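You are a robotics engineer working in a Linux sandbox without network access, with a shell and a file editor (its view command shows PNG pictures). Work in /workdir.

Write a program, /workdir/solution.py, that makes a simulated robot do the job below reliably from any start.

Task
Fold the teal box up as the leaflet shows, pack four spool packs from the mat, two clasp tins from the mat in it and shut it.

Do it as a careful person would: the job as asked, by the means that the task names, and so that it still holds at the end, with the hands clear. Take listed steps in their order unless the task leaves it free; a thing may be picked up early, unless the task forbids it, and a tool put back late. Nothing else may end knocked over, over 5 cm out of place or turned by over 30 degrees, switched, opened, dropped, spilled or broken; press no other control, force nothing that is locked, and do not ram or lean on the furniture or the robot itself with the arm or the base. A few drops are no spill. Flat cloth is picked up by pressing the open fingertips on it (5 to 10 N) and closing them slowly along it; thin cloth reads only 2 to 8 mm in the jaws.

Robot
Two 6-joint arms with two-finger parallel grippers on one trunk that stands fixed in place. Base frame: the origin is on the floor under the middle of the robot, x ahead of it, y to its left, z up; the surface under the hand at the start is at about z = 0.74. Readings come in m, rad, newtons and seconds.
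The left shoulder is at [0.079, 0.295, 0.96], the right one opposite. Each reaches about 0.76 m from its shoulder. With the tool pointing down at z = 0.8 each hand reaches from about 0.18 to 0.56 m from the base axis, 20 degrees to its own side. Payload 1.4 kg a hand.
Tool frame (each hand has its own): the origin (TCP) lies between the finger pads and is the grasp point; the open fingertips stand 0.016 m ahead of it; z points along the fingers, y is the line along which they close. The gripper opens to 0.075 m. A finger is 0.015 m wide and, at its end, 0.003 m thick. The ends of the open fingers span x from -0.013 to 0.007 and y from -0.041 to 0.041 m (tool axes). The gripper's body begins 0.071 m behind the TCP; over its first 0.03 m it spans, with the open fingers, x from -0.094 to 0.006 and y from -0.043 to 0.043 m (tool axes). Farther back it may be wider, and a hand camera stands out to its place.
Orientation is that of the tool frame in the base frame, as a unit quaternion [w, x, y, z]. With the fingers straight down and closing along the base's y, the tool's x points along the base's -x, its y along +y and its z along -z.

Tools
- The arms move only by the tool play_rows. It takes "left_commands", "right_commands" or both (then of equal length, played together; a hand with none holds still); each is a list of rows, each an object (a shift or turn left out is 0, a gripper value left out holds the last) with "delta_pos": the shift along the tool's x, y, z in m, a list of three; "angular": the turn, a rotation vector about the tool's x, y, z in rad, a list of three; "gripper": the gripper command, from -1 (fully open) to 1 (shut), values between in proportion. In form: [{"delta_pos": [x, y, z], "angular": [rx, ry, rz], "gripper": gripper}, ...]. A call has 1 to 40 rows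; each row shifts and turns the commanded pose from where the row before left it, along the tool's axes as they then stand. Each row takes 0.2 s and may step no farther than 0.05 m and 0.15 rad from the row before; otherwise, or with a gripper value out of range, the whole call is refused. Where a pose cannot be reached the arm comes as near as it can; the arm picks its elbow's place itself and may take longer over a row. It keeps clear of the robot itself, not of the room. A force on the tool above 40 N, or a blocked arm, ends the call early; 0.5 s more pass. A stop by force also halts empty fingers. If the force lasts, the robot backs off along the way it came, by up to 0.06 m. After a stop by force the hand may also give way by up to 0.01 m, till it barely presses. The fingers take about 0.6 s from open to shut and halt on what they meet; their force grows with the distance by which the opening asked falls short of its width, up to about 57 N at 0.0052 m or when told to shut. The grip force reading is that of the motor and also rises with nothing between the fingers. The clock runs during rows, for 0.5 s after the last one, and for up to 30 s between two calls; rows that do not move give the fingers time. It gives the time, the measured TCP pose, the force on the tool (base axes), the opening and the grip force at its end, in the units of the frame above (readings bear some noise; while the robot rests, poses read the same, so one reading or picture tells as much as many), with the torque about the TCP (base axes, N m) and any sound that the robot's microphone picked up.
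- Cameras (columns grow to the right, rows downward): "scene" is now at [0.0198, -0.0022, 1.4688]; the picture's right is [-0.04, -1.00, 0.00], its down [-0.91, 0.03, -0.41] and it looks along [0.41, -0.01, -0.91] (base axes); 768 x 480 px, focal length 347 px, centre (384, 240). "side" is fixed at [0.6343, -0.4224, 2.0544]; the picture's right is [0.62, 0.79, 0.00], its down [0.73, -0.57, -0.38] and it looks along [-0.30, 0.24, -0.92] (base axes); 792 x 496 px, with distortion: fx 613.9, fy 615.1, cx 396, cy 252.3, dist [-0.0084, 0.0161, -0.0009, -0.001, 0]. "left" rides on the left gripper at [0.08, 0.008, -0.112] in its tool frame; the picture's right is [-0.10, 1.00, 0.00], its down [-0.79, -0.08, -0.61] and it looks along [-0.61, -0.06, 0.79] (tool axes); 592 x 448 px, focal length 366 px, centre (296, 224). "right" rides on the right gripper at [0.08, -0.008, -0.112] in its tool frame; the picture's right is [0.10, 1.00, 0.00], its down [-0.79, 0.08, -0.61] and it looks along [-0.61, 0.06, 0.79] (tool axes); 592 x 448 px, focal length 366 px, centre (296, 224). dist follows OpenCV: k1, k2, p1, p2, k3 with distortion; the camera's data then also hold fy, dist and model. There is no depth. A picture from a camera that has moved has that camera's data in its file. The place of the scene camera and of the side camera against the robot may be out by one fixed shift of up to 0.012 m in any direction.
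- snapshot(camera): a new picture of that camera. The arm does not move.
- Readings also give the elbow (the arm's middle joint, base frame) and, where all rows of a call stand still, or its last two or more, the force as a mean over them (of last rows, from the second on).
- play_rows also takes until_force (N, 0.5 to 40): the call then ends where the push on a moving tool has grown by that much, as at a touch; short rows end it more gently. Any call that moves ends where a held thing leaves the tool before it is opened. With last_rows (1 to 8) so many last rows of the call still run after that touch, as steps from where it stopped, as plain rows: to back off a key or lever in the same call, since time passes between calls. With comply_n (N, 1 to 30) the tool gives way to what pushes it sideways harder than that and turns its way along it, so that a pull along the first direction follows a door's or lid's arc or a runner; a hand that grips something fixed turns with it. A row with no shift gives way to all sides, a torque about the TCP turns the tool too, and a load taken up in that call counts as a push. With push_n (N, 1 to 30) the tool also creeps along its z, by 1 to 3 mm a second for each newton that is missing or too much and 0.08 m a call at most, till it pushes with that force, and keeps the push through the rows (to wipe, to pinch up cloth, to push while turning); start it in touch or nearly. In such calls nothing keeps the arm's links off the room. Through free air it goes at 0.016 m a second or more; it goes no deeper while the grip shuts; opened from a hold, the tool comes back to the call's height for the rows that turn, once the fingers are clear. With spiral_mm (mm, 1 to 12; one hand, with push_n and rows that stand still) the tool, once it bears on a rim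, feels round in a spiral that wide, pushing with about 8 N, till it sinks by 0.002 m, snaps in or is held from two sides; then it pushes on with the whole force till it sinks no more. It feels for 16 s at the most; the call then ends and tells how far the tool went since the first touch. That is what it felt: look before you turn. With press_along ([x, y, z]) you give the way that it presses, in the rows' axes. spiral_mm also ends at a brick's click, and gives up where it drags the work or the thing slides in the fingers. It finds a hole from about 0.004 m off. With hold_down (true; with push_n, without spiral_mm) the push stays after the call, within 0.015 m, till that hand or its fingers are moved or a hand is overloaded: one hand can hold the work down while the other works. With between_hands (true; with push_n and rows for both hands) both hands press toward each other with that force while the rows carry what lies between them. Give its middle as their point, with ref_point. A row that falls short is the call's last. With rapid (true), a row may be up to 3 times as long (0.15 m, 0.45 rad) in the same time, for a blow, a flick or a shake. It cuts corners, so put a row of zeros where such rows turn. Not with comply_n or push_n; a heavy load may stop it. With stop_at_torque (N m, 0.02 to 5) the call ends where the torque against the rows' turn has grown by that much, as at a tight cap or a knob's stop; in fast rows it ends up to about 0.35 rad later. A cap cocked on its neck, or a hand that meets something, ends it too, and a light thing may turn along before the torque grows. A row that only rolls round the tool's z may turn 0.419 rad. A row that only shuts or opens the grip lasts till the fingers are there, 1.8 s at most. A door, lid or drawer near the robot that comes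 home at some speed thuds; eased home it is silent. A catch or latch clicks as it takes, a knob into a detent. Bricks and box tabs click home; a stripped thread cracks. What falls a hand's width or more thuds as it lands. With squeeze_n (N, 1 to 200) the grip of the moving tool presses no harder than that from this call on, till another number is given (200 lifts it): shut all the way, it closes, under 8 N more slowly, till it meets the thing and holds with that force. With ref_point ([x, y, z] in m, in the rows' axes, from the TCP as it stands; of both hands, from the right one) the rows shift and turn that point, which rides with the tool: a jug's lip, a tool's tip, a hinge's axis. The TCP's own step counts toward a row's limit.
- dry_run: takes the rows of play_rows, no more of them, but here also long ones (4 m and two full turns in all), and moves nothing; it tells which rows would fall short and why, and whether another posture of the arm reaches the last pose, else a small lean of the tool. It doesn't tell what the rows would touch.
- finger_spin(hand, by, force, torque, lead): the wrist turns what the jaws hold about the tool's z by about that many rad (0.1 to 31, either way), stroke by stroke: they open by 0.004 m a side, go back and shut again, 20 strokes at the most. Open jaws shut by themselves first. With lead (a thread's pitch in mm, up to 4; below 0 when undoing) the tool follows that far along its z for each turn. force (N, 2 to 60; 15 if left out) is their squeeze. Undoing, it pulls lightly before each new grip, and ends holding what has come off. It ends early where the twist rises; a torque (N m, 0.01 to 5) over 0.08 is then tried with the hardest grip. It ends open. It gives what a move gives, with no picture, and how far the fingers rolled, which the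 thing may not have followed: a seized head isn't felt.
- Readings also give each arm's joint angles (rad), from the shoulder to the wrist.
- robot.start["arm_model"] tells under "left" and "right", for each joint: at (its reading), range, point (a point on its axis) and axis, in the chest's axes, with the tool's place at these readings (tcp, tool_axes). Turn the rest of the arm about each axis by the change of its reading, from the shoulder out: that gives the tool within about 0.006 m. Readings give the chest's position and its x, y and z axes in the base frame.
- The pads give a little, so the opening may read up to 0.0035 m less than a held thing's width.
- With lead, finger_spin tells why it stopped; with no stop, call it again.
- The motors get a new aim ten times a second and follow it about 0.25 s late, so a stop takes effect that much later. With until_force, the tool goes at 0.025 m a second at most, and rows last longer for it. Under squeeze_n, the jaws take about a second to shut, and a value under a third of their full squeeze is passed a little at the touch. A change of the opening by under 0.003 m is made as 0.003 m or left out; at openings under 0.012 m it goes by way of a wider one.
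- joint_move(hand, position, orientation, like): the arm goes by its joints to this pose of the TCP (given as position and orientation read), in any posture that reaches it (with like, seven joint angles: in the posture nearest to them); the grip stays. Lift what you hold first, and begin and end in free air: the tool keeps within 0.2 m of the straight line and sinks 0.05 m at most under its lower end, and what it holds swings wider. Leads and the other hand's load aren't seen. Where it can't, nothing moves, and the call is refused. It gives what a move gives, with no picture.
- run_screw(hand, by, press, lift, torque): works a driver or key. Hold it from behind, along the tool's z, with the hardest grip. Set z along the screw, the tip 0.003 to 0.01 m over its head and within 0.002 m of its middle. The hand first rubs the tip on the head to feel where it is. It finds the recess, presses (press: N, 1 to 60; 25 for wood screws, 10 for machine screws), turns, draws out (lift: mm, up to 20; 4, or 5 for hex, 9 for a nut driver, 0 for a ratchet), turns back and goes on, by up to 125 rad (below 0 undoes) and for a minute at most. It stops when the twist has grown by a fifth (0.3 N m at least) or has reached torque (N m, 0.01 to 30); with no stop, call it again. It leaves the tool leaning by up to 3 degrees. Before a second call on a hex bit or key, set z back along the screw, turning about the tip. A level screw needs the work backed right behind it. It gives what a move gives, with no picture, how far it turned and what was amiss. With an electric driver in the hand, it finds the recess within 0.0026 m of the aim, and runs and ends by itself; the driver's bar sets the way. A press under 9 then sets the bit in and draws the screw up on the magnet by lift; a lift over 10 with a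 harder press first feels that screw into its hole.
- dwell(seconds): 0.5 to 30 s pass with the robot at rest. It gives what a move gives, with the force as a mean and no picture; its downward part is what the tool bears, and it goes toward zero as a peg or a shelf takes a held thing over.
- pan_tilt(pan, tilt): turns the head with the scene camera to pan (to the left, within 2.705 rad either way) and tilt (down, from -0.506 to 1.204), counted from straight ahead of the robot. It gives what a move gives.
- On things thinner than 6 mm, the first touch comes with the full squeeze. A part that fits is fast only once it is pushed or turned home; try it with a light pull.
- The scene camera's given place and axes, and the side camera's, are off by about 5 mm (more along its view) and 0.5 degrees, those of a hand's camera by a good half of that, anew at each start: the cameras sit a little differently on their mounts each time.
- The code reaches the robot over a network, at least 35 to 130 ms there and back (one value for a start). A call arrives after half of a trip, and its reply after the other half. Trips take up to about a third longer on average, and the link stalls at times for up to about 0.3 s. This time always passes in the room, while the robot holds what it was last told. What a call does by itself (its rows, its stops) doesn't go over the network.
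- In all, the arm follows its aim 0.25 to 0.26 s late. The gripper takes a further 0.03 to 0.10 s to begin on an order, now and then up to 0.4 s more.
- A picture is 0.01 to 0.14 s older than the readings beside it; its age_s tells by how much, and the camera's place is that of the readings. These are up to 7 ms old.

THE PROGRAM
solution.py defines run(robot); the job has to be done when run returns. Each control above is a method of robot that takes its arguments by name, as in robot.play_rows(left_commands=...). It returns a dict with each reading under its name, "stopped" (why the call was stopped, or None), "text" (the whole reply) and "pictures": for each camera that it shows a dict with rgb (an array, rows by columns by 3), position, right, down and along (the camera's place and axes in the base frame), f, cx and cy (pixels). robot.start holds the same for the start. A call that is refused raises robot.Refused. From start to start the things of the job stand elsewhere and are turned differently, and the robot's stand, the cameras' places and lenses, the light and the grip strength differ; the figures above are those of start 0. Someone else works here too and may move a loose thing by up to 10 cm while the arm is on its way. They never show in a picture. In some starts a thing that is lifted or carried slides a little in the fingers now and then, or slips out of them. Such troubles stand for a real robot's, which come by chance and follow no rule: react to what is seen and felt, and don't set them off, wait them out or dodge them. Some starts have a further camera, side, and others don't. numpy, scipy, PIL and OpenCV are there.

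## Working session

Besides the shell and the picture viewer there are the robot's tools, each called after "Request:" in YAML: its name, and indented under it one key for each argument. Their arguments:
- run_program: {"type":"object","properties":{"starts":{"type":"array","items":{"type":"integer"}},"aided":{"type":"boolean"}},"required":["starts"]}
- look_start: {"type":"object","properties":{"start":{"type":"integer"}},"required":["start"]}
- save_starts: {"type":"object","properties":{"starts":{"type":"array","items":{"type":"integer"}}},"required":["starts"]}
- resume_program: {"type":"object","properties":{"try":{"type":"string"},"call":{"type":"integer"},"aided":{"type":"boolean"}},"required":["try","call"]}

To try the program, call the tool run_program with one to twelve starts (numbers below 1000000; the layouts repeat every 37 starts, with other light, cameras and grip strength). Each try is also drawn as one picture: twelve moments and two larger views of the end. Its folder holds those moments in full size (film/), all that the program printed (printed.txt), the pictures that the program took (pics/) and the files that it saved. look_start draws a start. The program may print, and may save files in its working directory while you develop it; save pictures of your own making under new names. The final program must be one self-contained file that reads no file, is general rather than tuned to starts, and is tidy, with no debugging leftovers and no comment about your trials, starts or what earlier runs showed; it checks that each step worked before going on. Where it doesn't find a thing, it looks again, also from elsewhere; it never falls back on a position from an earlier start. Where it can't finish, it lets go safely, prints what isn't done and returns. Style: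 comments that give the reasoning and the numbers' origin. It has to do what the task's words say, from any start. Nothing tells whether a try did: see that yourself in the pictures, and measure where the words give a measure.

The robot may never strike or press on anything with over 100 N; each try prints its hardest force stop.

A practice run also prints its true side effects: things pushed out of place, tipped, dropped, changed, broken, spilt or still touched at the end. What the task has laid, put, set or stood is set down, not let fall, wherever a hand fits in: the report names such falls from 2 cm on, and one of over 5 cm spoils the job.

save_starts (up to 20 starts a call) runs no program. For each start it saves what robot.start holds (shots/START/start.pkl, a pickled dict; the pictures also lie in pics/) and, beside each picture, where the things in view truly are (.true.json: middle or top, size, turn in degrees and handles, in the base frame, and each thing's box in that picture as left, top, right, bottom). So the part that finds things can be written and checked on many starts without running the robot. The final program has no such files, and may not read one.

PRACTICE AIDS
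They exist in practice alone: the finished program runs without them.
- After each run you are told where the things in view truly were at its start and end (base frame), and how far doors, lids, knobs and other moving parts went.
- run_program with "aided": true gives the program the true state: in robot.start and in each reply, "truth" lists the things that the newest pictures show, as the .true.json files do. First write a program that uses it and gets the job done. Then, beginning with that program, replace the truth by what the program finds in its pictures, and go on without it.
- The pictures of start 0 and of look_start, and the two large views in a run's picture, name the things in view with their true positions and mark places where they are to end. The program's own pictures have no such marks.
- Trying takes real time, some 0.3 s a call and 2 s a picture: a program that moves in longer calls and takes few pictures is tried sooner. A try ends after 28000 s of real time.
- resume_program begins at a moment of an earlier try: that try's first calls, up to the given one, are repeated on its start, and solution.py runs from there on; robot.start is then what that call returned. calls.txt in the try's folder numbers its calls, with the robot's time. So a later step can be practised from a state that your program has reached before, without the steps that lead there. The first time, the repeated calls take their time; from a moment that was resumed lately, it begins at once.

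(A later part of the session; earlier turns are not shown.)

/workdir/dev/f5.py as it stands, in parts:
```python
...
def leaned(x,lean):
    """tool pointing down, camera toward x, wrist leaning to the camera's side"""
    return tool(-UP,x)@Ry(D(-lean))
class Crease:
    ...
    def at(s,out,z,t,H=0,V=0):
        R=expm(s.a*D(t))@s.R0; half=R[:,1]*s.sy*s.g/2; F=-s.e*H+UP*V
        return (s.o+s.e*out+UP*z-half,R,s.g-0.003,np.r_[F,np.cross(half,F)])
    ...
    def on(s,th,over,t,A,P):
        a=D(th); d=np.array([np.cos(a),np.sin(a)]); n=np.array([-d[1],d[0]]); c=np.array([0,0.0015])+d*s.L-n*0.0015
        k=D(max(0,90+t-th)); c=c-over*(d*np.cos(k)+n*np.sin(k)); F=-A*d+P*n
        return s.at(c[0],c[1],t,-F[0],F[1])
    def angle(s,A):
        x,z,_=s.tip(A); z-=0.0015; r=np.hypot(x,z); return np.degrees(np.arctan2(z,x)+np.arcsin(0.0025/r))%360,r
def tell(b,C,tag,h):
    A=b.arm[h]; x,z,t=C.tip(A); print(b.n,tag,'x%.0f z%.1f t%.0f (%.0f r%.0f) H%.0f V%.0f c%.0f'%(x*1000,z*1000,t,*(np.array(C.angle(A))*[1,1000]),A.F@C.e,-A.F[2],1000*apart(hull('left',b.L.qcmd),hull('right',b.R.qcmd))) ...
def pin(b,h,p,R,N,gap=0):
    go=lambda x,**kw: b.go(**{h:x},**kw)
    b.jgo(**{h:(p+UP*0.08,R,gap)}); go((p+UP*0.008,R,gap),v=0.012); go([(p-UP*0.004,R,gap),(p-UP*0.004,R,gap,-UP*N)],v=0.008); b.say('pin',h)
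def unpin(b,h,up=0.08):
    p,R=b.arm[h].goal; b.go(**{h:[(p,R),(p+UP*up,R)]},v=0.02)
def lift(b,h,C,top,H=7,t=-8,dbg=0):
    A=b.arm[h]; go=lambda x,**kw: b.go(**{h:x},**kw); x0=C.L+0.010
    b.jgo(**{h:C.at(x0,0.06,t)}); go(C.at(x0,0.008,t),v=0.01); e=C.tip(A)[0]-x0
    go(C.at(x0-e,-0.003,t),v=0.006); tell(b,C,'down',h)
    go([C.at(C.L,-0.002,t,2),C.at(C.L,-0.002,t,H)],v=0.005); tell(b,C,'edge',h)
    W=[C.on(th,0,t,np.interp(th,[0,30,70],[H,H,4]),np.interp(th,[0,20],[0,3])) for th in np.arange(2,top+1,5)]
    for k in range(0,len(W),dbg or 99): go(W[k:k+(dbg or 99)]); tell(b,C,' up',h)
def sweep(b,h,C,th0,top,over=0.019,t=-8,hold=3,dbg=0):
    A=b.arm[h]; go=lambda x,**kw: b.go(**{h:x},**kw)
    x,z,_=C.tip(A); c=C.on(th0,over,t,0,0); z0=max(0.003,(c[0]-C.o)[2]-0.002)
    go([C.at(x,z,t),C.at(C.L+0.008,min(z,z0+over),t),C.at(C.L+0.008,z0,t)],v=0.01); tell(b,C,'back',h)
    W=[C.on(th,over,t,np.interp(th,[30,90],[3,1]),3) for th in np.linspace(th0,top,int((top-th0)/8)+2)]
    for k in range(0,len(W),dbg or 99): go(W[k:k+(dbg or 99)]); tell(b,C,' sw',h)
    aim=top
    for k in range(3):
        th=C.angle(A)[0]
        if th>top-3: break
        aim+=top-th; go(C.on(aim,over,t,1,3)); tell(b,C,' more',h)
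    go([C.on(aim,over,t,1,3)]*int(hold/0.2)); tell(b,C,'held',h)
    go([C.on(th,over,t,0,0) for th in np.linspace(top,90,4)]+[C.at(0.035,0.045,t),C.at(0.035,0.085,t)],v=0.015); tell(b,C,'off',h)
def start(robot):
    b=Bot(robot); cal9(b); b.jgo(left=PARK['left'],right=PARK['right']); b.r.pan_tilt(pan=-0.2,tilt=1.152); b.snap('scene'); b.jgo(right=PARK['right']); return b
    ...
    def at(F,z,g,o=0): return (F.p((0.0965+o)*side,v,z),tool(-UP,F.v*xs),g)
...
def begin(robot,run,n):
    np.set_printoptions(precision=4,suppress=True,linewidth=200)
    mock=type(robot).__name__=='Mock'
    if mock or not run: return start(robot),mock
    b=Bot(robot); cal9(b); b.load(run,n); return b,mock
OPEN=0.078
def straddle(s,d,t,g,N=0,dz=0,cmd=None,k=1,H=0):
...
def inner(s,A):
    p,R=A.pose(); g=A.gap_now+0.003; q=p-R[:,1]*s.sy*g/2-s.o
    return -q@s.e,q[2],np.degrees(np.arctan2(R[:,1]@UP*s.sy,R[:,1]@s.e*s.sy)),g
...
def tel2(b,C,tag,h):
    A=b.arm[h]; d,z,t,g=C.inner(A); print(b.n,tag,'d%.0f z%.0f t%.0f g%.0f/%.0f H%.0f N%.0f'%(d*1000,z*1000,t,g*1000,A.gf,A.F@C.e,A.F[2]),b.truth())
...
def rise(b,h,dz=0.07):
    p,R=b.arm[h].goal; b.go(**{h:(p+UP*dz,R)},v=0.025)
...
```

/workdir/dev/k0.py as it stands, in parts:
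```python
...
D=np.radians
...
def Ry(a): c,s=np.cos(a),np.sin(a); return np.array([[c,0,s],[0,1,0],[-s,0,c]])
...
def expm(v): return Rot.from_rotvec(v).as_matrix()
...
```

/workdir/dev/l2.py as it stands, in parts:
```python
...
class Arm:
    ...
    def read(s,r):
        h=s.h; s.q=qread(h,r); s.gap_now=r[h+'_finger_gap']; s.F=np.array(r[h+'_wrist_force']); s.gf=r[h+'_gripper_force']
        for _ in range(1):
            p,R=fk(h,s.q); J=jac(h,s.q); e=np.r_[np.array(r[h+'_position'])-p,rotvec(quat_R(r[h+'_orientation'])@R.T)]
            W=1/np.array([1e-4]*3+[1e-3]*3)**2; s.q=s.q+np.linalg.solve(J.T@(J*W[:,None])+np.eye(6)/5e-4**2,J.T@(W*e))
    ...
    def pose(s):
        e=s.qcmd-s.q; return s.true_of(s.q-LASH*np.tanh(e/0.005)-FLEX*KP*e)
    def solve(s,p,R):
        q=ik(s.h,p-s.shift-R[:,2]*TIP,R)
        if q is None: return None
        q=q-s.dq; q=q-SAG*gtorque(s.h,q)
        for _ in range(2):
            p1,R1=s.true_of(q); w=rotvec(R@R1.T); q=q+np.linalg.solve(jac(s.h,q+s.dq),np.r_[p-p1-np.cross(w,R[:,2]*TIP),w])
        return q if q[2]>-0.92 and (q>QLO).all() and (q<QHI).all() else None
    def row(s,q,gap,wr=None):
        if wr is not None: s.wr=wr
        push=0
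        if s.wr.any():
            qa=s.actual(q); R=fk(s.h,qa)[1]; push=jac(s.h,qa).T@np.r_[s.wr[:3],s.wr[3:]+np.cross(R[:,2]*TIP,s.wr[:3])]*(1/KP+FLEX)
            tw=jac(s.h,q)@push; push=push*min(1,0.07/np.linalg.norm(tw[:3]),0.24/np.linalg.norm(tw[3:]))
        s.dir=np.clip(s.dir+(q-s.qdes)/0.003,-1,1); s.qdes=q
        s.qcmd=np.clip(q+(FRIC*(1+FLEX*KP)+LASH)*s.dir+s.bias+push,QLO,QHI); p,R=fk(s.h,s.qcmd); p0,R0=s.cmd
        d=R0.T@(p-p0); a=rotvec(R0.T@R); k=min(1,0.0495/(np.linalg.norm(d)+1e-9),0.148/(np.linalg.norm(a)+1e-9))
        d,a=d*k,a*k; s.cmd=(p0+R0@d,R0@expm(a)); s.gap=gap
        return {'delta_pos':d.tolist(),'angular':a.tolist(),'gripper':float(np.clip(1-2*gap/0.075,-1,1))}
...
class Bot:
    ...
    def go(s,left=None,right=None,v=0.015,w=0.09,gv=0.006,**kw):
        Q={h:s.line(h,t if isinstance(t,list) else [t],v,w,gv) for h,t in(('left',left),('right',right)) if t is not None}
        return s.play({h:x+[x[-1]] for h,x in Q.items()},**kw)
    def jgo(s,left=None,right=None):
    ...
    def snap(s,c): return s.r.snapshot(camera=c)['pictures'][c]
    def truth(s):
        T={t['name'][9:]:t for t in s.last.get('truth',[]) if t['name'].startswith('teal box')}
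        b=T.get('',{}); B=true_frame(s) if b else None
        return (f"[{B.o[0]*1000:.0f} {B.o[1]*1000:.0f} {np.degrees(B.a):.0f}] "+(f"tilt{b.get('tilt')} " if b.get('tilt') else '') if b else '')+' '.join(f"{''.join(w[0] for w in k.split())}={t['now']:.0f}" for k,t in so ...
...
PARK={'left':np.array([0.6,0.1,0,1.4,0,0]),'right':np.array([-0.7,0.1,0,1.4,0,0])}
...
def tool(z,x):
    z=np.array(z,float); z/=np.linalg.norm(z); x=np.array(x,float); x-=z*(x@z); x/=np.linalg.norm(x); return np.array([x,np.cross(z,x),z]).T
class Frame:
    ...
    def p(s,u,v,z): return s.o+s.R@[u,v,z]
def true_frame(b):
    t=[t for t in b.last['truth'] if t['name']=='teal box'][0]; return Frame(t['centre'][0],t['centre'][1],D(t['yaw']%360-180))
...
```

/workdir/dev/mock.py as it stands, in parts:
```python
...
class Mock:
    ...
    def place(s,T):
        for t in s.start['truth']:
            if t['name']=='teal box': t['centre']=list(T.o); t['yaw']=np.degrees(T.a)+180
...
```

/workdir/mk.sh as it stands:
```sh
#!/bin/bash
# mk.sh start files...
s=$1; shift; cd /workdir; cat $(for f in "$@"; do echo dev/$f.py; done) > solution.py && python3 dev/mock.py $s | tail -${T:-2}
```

```bash
cd /workdir
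sed -i 's/min(1,0.07\/np.linalg.norm(tw\[:3\]),0.24\/np.linalg.norm(tw\[3:\]))/min(1,0.085\/np.linalg.norm(tw[:3]),0.28\/np.linalg.norm(tw[3:]))/' dev/l2.py; grep -c "0.085/np" dev/l2.py
cat > dev/e27.py <<'E'
def trial(b,h,C,d,N,S,H,top,first,k=0.3,step=1.5,dbg=3):
    A=b.arm[h]; go=lambda x,**kw: b.go(**{h:x},**kw); z=-0.004; at=C.straddle; g0=min(OPEN,C.L+d+0.008); t0=-np.degrees(0.003/g0); d+=0.002; print('--',d,N,S,H)
    if first: b.jgo(**{h:at(d,t0,g0,0,0.03)})
    go(at(d,t0,g0,0,0.008),v=0.01,gv=0.012); e1=C.inner(A)[0]-d
    go([at(d-e1,t0,g0,0,z),at(d-e1,t0,g0,N,z,k=k)],v=0.008); d=C.inner(A)[0]; g=d+C.L; cmd=g-0.012
    go([at(d,t0,g0,N,z,k=k,cmd=cmd,H=H)]*3,gv=0.005,squeeze_n=S); tel2(b,C,'shut',h)
    d,_,_,g=C.inner(A); W=[at(d,t,g,N,z,cmd=cmd,H=H) for t in np.arange(t0+step,top,step)]
    for k in range(0,len(W),dbg):
        go(W[k:k+dbg],gv=1,w=0.11,squeeze_n=S); tel2(b,C,' up',h); t=C.inner(A)[2]
        if A.gf<2: break
    A.gap=A.gap_now; go([at(d,t*0.8,OPEN,N/3,z),at(d,t*0.5,OPEN,0,0.003),at(d,2,OPEN,0,0.008)],gv=0.012,w=0.14,squeeze_n=200); tel2(b,C,'   off',h)
def run(robot):
    b,mock=begin(robot,'042',44); h='right'
    if mock: b.r.r.place(Frame(0.365,-0.149,0))
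    def wing(s): B=true_frame(b); return Crease(B.p(0.092*s,-0.235,0),B.u*s,-B.v,0.0447)
    trial(b,h,wing(1),0.022,20,14,4,18,True)
    trial(b,h,wing(1),0.008,20,14,4,24,False); rise(b,h)
    trial(b,h,wing(-1),0.022,17,14,4,18,True)
    trial(b,h,wing(-1),0.008,17,14,4,24,False); rise(b,h)
E
T=1 ./mk.sh 9 k0 l2 f5 e27
```

```text
1
calls 26
```

Request:
resume_program:
  try: "042_start9"
  call: 44
  aided: true

```text
start 9: the program ran to its end; ended at 184 s after 41 calls; force stops 0; side effects: none; picture: runs/058_start9/film.png
truly, at the start (base frame, m): teal box middle [0.397, -0.143, 0.741], turned -173.0 degrees; spool pack middle [0.456, 0.171, 0.759], turned -85.0 degrees; teal box inside top [0.397, -0.145, 0.743], turned -173.0 degrees; spool pack middle [0.368, 0.173, 0.759], turned -96.0 degrees; spool pack middle [0.371, 0.267, 0.759], turned -87.0 degrees; spool pack middle [0.459, 0.265, 0.759], turned -93.0 degrees; clasp tin middle [0.544, 0.169, 0.756], turned -91.0 degrees; clasp tin middle [0.547, 0.263, 0.756], turned -91.0 degrees; teal box right front ear middle [0.262, -0.046, 0.741], turned to -0.0 degrees (shut 90.0, open 0.0); teal box wall top middle [0.38, -0.001, 0.741], turned to -0.0 degrees (shut 90.0, open 0.0); teal box front wall middle [0.384, -0.03, 0.741], turned to -0.0 degrees (shut 90.0, open 0.0); teal box inner wall middle [0.377, 0.028, 0.741], turned to -0.0 degrees (shut 90.0, open 0.0); teal box right side middle [0.275, -0.157, 0.741], turned to 0.0 degrees (shut 90.0, open 0.0); mat middle [0.457, 0.218, 0.742], turned -91.0 degrees; teal box right back ear middle [0.288, -0.269, 0.741], turned to 0.0 degrees (shut 90.0, open 0.0); teal box left front ear middle [0.506, -0.017, 0.741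], turned to -0.0 degrees (shut 90.0, open 0.0)
truly, at the end (base frame, m): teal box middle [0.362, -0.15, 0.742], turned -179.0 degrees; spool pack middle [0.456, 0.171, 0.759], turned -85.0 degrees; teal box inside top [0.362, -0.152, 0.743], turned -179.0 degrees; spool pack middle [0.368, 0.173, 0.759], turned -96.0 degrees; spool pack middle [0.371, 0.267, 0.759], turned -87.0 degrees; spool pack middle [0.459, 0.265, 0.759], turned -93.0 degrees; clasp tin middle [0.544, 0.169, 0.756], turned -91.0 degrees; clasp tin middle [0.547, 0.263, 0.756], turned -91.0 degrees; teal box right lid wing middle [0.253, -0.376, 0.746], turned to 13.2 degrees (shut 90.0, open 0.0); teal box right back ear middle [0.26, -0.264, 0.767], turned to -0.9 degrees (shut 90.0, open 0.0); teal box lid middle [0.365, -0.371, 0.741], turned to 0.0 degrees (shut 90.0, open 0.0); teal box lid flap middle [0.366, -0.475, 0.742], turned to 0.3 degrees (shut 90.0, open 0.0); teal box back wall middle [0.363, -0.263, 0.742], turned to -0.0 degrees (shut 90.0, open 0.0); teal box right side middle [0.259, -0.151, 0.767], turned to 76.1 degrees (shut 90.0, open 0.0); teal box left lid wing middle [0.477, -0.374, 0.745], turned to 9.1 degrees (shut 90.0, open 0.0); teal box left back ear middle [0.486, -0.261, 0.742], turned to 0.2 degrees (shut 90.0, open 0.0)
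truly, parts that move: teal box right front ear turns from 90 (shut) to 0 (open) degrees: -0 at the start, -0 to -0 on the way, -0 at the end; teal box wall top turns from 90 (shut) to 0 (open) degrees: -0 at the start, -0 to -0 on the way, -0 at the end; teal box front wall turns from 90 (shut) to 0 (open) degrees: -0 at the start, -0 to -0 on the way, -0 at the end; teal box inner wall turns from 90 (shut) to 0 (open) degrees: -0 at the start, -0 to -0 on the way, -0 at the end; teal box right side turns from 90 (shut) to 0 (open) degrees: 0 at the start, 0 to 76.6 on the way, 76.1 at the end; teal box right back ear turns from 90 (shut) to 0 (open) degrees: 0 at the start, -0.9 to 0 on the way, -0.9 at the end; teal box left front ear turns from 90 (shut) to 0 (open) degrees: -0 at the start, -0 to -0 on the way, -0 at the end; teal box lid flap turns from 90 (shut) to 0 (open) degrees: 0 at the start, 0 to 0.3 on the way, 0.3 at the end
-- 0.024 20 14 4
48 shut d27 z3 t-2 g70/13 H9 N17 [366 -149 1] 
49  up d26 z3 t3 g70/11 H10 N18 [366 -149 1] llw=8
50  up d26 z3 t7 g69/9 H10 N16 [366 -149 1] llw=15
51  up d25 z2 t12 g68/10 H8 N14 [366 -149 1] llw=22
52  up d23 z2 t16 g61/0 H6 N12 [365 -149 1] llw=8
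53    off d25 z12 t2 g78/0 H-9 N2 [365 -149 1] llw=8
-- 0.01 20 14 4
56 shut d13 z3 t-3 g57/14 H10 N17 [366 -150 1] llw=8
57  up d13 z3 t2 g56/13 H10 N17 [366 -150 1] llw=14
58  up d13 z2 t7 g56/11 H9 N16 [366 -150 1] llw=20
59  up d4 z4 t12 g47/5 H6 N12 [364 -149 1] llw=18
60  up d6 z2 t16 g47/4 H9 N12 [364 -149 1] llw=22
61  up d5 z2 t21 g47/3 H8 N8 [363 -149 1] llw=27
62  up d6 z3 t24 g47/2 H8 N8 [361 -149 1] llw=27
63    off d11 z13 t2 g78/0 H-11 N2 [361 -149 1] llw=9
-- 0.024 17 14 4
68 shut d23 z3 t-5 g66/12 H-0 N14 [362 -149 1] llw=9 rs=76
69  up d22 z2 t3 g65/9 H10 N24 [363 -149 1] llw=9 rlw=8 rs=76
70  up d22 z3 t7 g65/15 H9 N23 [363 -149 1] llw=9 rlw=14 rs=76
71  up d21 z3 t12 g64/12 H9 N20 [363 -149 1] llw=9 rlw=21 rs=76
72  up d20 z3 t17 g62/10 H9 N21 [363 -149 1] llw=9 rlw=27 rs=76
73  up d20 z3 t18 g62/8 H8 N20 [363 -149 1] llw=9 rlw=29 rs=76
74    off d19 z10 t3 g78/0 H-5 N-3 [363 -149 1] llw=9 rlw=9 rs=76
-- 0.01 17 14 4
77 shut d0 z3 t-4 g44/9 H-0 N20 [362 -150 1] llw=9 rlw=9 rs=76
78  up d-1 z2 t3 g44/9 H9 N24 [362 -150 1] llw=9 rlw=15 rs=76
79  up d-1 z3 t7 g44/8 H9 N24 [362 -150 1] llw=9 rlw=20 rs=76
80  up d-1 z3 t11 g44/8 H9 N23 [362 -150 1] llw=9 rlw=24 rs=76
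81  up d-1 z3 t16 g44/8 H9 N22 [362 -150 1] llw=9 rlw=28 rs=76
82  up d-1 z3 t20 g44/8 H9 N21 [363 -150 1] llw=9 rlw=33 rs=76
83  up d-1 z4 t23 g44/9 H9 N22 [363 -150 1] llw=9 rlw=36 rs=76
84    off d-3 z11 t2 g78/0 H-4 N-2 [362 -150 1] llw=9 rlw=13 rs=76
```

```bash
cd /workdir
python3 - <<'E'
s=open('dev/f5.py').read()
a=s.index('def sweep('); b=s.index('def start(robot)')
s=s[:a]+'''def sweep(b,h,C,th0,top,t=-10,hold=3,dbg=0,first=False,most=0.019,P=3,stay=False):
    A=b.arm[h]; go=lambda x,**kw: b.go(**{h:x},**kw)
    up=C.L*np.sin(D(th0)); over=min(most,up-0.001); z0=up-over-0.002; x0=C.L*np.cos(D(th0))+0.012
    if first: b.jgo(**{h:C.at(x0,0.075,t)})
    go(C.at(x0,z0,t),v=0.012); tell(b,C,'back',h)
    W=[C.on(th,over,t,np.interp(th,[10,40,90],[4.5,3,1]),P) for th in np.linspace(th0,top,int((top-th0)/6)+2)]
    go([C.at(x0-0.012,z0,t,3)]+W[:dbg or 99]); tell(b,C,' sw',h)
    for k in range(dbg or 99,len(W),dbg or 99): go(W[k:k+dbg]); tell(b,C,' sw',h)
    aim=top
    if top>100:
        for k in range(3):
            th=C.angle(A)[0]
            if th>top-3: break
            aim+=top-th; go(C.on(aim,over,t,1,P)); tell(b,C,' more',h)
        go([C.on(aim,over,t,1,P)]*int(hold/0.2)); tell(b,C,'held',h)
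        go([C.on(th,over,t,0,0) for th in np.linspace(top,90,4)]+[C.at(0.03,0.04,t),C.at(0.03,0.085,t)],v=0.015)
    else:
        go([W[-1]]*4+[C.on(th,over,t,0,0) for th in np.linspace(top,top*0.5,3)]+[C.at(C.L+0.01,C.L*np.sin(D(top*0.5))-over,t)],v=0.015)
    tell(b,C,'off',h)
'''+s[b:]
open('dev/f5.py','w').write(s)
E
cat > dev/e28.py <<'E'
def run(robot):
    b,mock=begin(robot,'057',56); h='right'
    if mock: b.r.r.place(Frame(0.369,-0.150,0))
    else: rise(b,h)
    B=true_frame(b); C=Crease(B.p(0.0965,-0.04,0),B.u,-B.v,0.053,15)
    b.jgo(right=C.at(0.065,0.075,-8))
    pin(b,'left',B.p(-0.005,0.035,0.003),leaned([-0.3,1,0],27),18)
    sweep(b,h,C,17,134,t=-8,dbg=4)
    unpin(b,'left'); b.jgo(left=PARK['left']); b.snap('right')
E
T=14 ./mk.sh 9 k0 l2 f5 e28
```

```text
Traceback (most recent call last):
  File "/workdir/dev/mock.py", line 29, in <module>
    m=Mock(int(sys.argv[1])); G={}; exec(compile(open('/workdir/solution.py').read().replace('+s.bias+push','+s.bias').replace('FRIC=np.array(','FRIC=0*np.array('),'solution.py','exec'),G); G['run'](m); print('calls',m.n)
                                                                                                                                                                                              ~~~~~~~~^^^
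  File "solution.py", line 320, in run
    b.jgo(right=C.at(0.065,0.075,-8))
    ~~~~~^^^^^^^^^^^^^^^^^^^^^^^^^^^^
  File "solution.py", line 137, in jgo
    if q is None or (q<QLO).any() or (q>QHI).any(): raise RuntimeError(f'unreachable {h} {t} {q}')
                                                    ^^^^^^^^^^^^^^^^^^^^^^^^^^^^^^^^^^^^^^^^^^^^^^
RuntimeError: unreachable right (array([ 0.5156, -0.19  ,  0.8171]), array([[-0.036 , -0.9903, -0.1344],
       [-0.9659,  0.    ,  0.2588],
       [-0.2563,  0.1392, -0.9565]]), 0.027, array([ 0.,  0.,  0.,  0., -0.,  0.])) None
```

```bash
cd /workdir
cat > dev/f6.py <<'E'
def ang(b,name): return ([t['now'] for t in b.last['truth'] if t['name']=='teal box '+name]+[0])[0]
OPEN=0.078
def leaned(x,lean): return tool(-UP,x)@Ry(D(-lean))
class Crease:
    def __init__(s,o,e,x,L,lean=0):
        s.o,s.e,s.L=np.array(o),np.array(e),L; s.a=np.cross(e,UP); s.R0=leaned(x,lean); s.sy=np.sign(s.R0[:,1]@e)
    def at(s,d,t,g,N=0,dz=0,cmd=None,k=1,H=0):
        """inner tip d inside the hinge, tilt t (deg), true gap g"""
        R=expm(s.a*D(t))@s.R0; half=R[:,1]*s.sy*g/2; F=-UP*N-s.e*H
        return (s.o-s.e*d+UP*(0.003+dz+0.002*max(0,np.sin(D(t))))+half,R,max(0,(g if cmd is None else cmd)-0.003),np.r_[F,np.cross(-half*k,F)])
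    def grip(s,t,r,g=0,N=0):
        """tips astride the panel r from the hinge, the panel along the fingers"""
        R=expm(s.a*D(t))@s.R0; w=UP*np.cos(D(t))-s.e*np.sin(D(t))
        return (s.o+UP*0.0015+w*r,R,g,-N*(w+UP)/2)
    def inner(s,A):
        p,R=A.pose(); g=A.gap_now+0.003; q=p-R[:,1]*s.sy*g/2-s.o
        return -q@s.e,q[2],np.degrees(np.arctan2(R[:,1]@UP*s.sy,R[:,1]@s.e*s.sy)),g
def tell(b,C,tag,h):
    A=b.arm[h]; d,z,t,g=C.inner(A); print(b.n,tag,'d%.0f z%.0f t%.0f g%.0f/%.0f H%.0f N%.0f'%(d*1000,z*1000,t,g*1000,A.gf,A.F@C.e,A.F[2]),b.truth())
def land(b,h,C,d,g,N,first,up=0,k=0.3):
    A=b.arm[h]; t=-np.degrees(0.003/g)
    if first: b.jgo(**{h:C.at(d,t,g,0,0.03+up)})
    b.go(**{h:C.at(d,t,g,0,0.008)},v=0.01,gv=0.012); e=C.inner(A)[0]-d
    b.go(**{h:[C.at(d-e,t,g,0,-0.004),C.at(d-e,t,g,N,-0.004,k=k)]},v=0.008); return C.inner(A)[0],t
def letgo(b,h,C,N):
    A=b.arm[h]; d,_,t,g=C.inner(A); A.gap=A.gap_now; d=max(d,0)
    b.go(**{h:[C.at(d,t*0.8,min(OPEN,g+0.025),N/3,-0.004),C.at(d+0.004,t*0.5,OPEN,0,0.004),C.at(d+0.008,0,OPEN,0,0.01)]},gv=0.012,w=0.14,squeeze_n=200); tell(b,C,'   off',h)
def crack(b,h,C,first=True,N=19,S=14,H=4,top=15):
    go=lambda x,**kw: b.go(**{h:x},**kw); z=-0.004; g0=min(OPEN,C.L+0.030)
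    d,t0=land(b,h,C,g0-C.L-0.006,g0,N,first); cmd=d+C.L-0.012
    go([C.at(d,t0,g0,N,z,k=0.3,cmd=cmd,H=H)]*3,gv=0.005,squeeze_n=S); tell(b,C,'shut',h)
    d,_,_,g=C.inner(b.arm[h]); go([C.at(d,t,g,N,z,cmd=cmd,H=H) for t in np.arange(t0+1,top,1.2)],gv=1,squeeze_n=S); tell(b,C,' crack',h); letgo(b,h,C,N)
def valley(b,h,C,th0,top,first=False,N=14,S=12,H=3):
    go=lambda x,**kw: b.go(**{h:x},**kw); z=-0.004; out=C.L*np.cos(D(th0)); g0=C.L+0.016
    d,t0=land(b,h,C,0.008,g0,6,first,C.L*np.sin(D(th0))); g=out-0.002; cmd=g-0.002
    go([C.at(0,t0,g+0.003,6,z,k=0.6,H=1),C.at(-0.002,t0,g,N,z,cmd=cmd,H=H)]+[C.at(-0.002,t0,g,N,z,cmd=cmd,H=H)]*2,gv=0.0045,squeeze_n=S); tell(b,C,'shut',h)
    d,_,_,g=C.inner(b.arm[h]); W=[C.at(d,t,g,N,z,cmd=cmd,H=H) for t in np.linspace(t0,top,int(top/3)+2)[1:]]
    go(W+[W[-1]]*8,gv=1,squeeze_n=S); tell(b,C,' valley',h); letgo(b,h,C,N)
def erect(b,h,C,th0,top,first=False,hold=3,dbg=0):
    A=b.arm[h]; go=lambda x,**kw: b.go(**{h:x},**kw); out=C.L*np.cos(D(th0)); o=min(0.026,C.L*np.sin(D(th0))-0.001); z0=C.L*np.sin(D(th0))-0.001-o; g0=out+0.020; t=-2
    if first: b.jgo(**{h:C.at(0.008,t,g0,0,0.03+C.L*np.sin(D(th0)))})
    go(C.at(0.008,t,g0,0,z0+0.008),v=0.01,gv=0.012); e=C.inner(A)[0]-0.008; go(C.at(0.008-e,t,g0,3*(z0==0),z0-0.003),v=0.008)
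    W=[]
    for g in np.r_[np.arange(g0-0.004,0.004,-0.0035),0.003]:
        th=max(D(th0),np.arctan2(o,g-0.003)); x=min(C.L*np.cos(th)+0.0015,(out+g)/2+0.002) if th>D(th0) else (out+g)/2+0.001
        W.append(C.at(g-x,t,g,4,C.L*np.sin(th)-o-0.007,k=0))
    for k in range(0,len(W),dbg or 99):
        go(W[k:k+(dbg or 99)],gv=1,squeeze_n=200); tell(b,C,' erect',h)
    r=C.L-o-0.003; W=[C.grip(t,r,0,4) for t in np.linspace(0,top,int(top/5)+2)]
    go(W+[W[-1]]*int(hold/0.2),w=0.11); tell(b,C,' top',h)
    go([C.grip(top*0.4,r+0.002),C.grip(0,r+0.004,0.04),C.grip(0,C.L+0.025,0.04)],w=0.12,gv=0.012,v=0.02); tell(b,C,'   off',h)
def most(A,C,t1):
    while t1>0 and any(A.solve(*x[:2]) is None for x in(C.at(0,t1+2,0.05),C.grip(t1+2,0.03))): t1-=2
    return t1
def rise(b,h,dz=0.07):
    p,R=b.arm[h].goal; b.go(**{h:(p+UP*dz,R)},v=0.025)
E
python3 - <<'E'
s=open('/workdir/dev/f5.py').read()
open('/workdir/dev/f6.py','a').write(s[s.index('def pin('):s.index('def lift(')]+s[s.index('def start(robot)'):s.index('OPEN=0.078')])
E
cat > dev/e29.py <<'E'
def run(robot):
    b,mock=begin(robot,'057',56); h='right'; A=b.R
    if mock: b.r.r.place(Frame(0.369,-0.150,0))
    def far(): B=true_frame(b); return Crease(B.p(0.0965,0,0),B.u,-B.v,0.053)
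    def wing(s): B=true_frame(b); return Crease(B.p(0.092*s,-0.235,0),B.u*s,-B.v,0.0447)
    erect(b,h,far(),17,46,dbg=4,first=mock)
    for s,name in((1,'left lid wing'),(-1,'right lid wing')):
        crack(b,h,wing(s)); tm=most(A,wing(s),45); print('tmax',tm)
        valley(b,h,wing(s),ang(b,name) or 8,min(tm,40)); erect(b,h,wing(s),ang(b,name) or 20,tm,dbg=5)
E
T=4 ./mk.sh 9 k0 l2 f6 e29
```

```text
50  erect d1 z26 t-2 g3/0 H0 N0 [369 -150 0] 
51  top d19 z21 t41 g3/0 H0 N0 [369 -150 0] 
52    off d21 z71 t0 g43/0 H0 N0 [369 -150 0] 
calls 50
```

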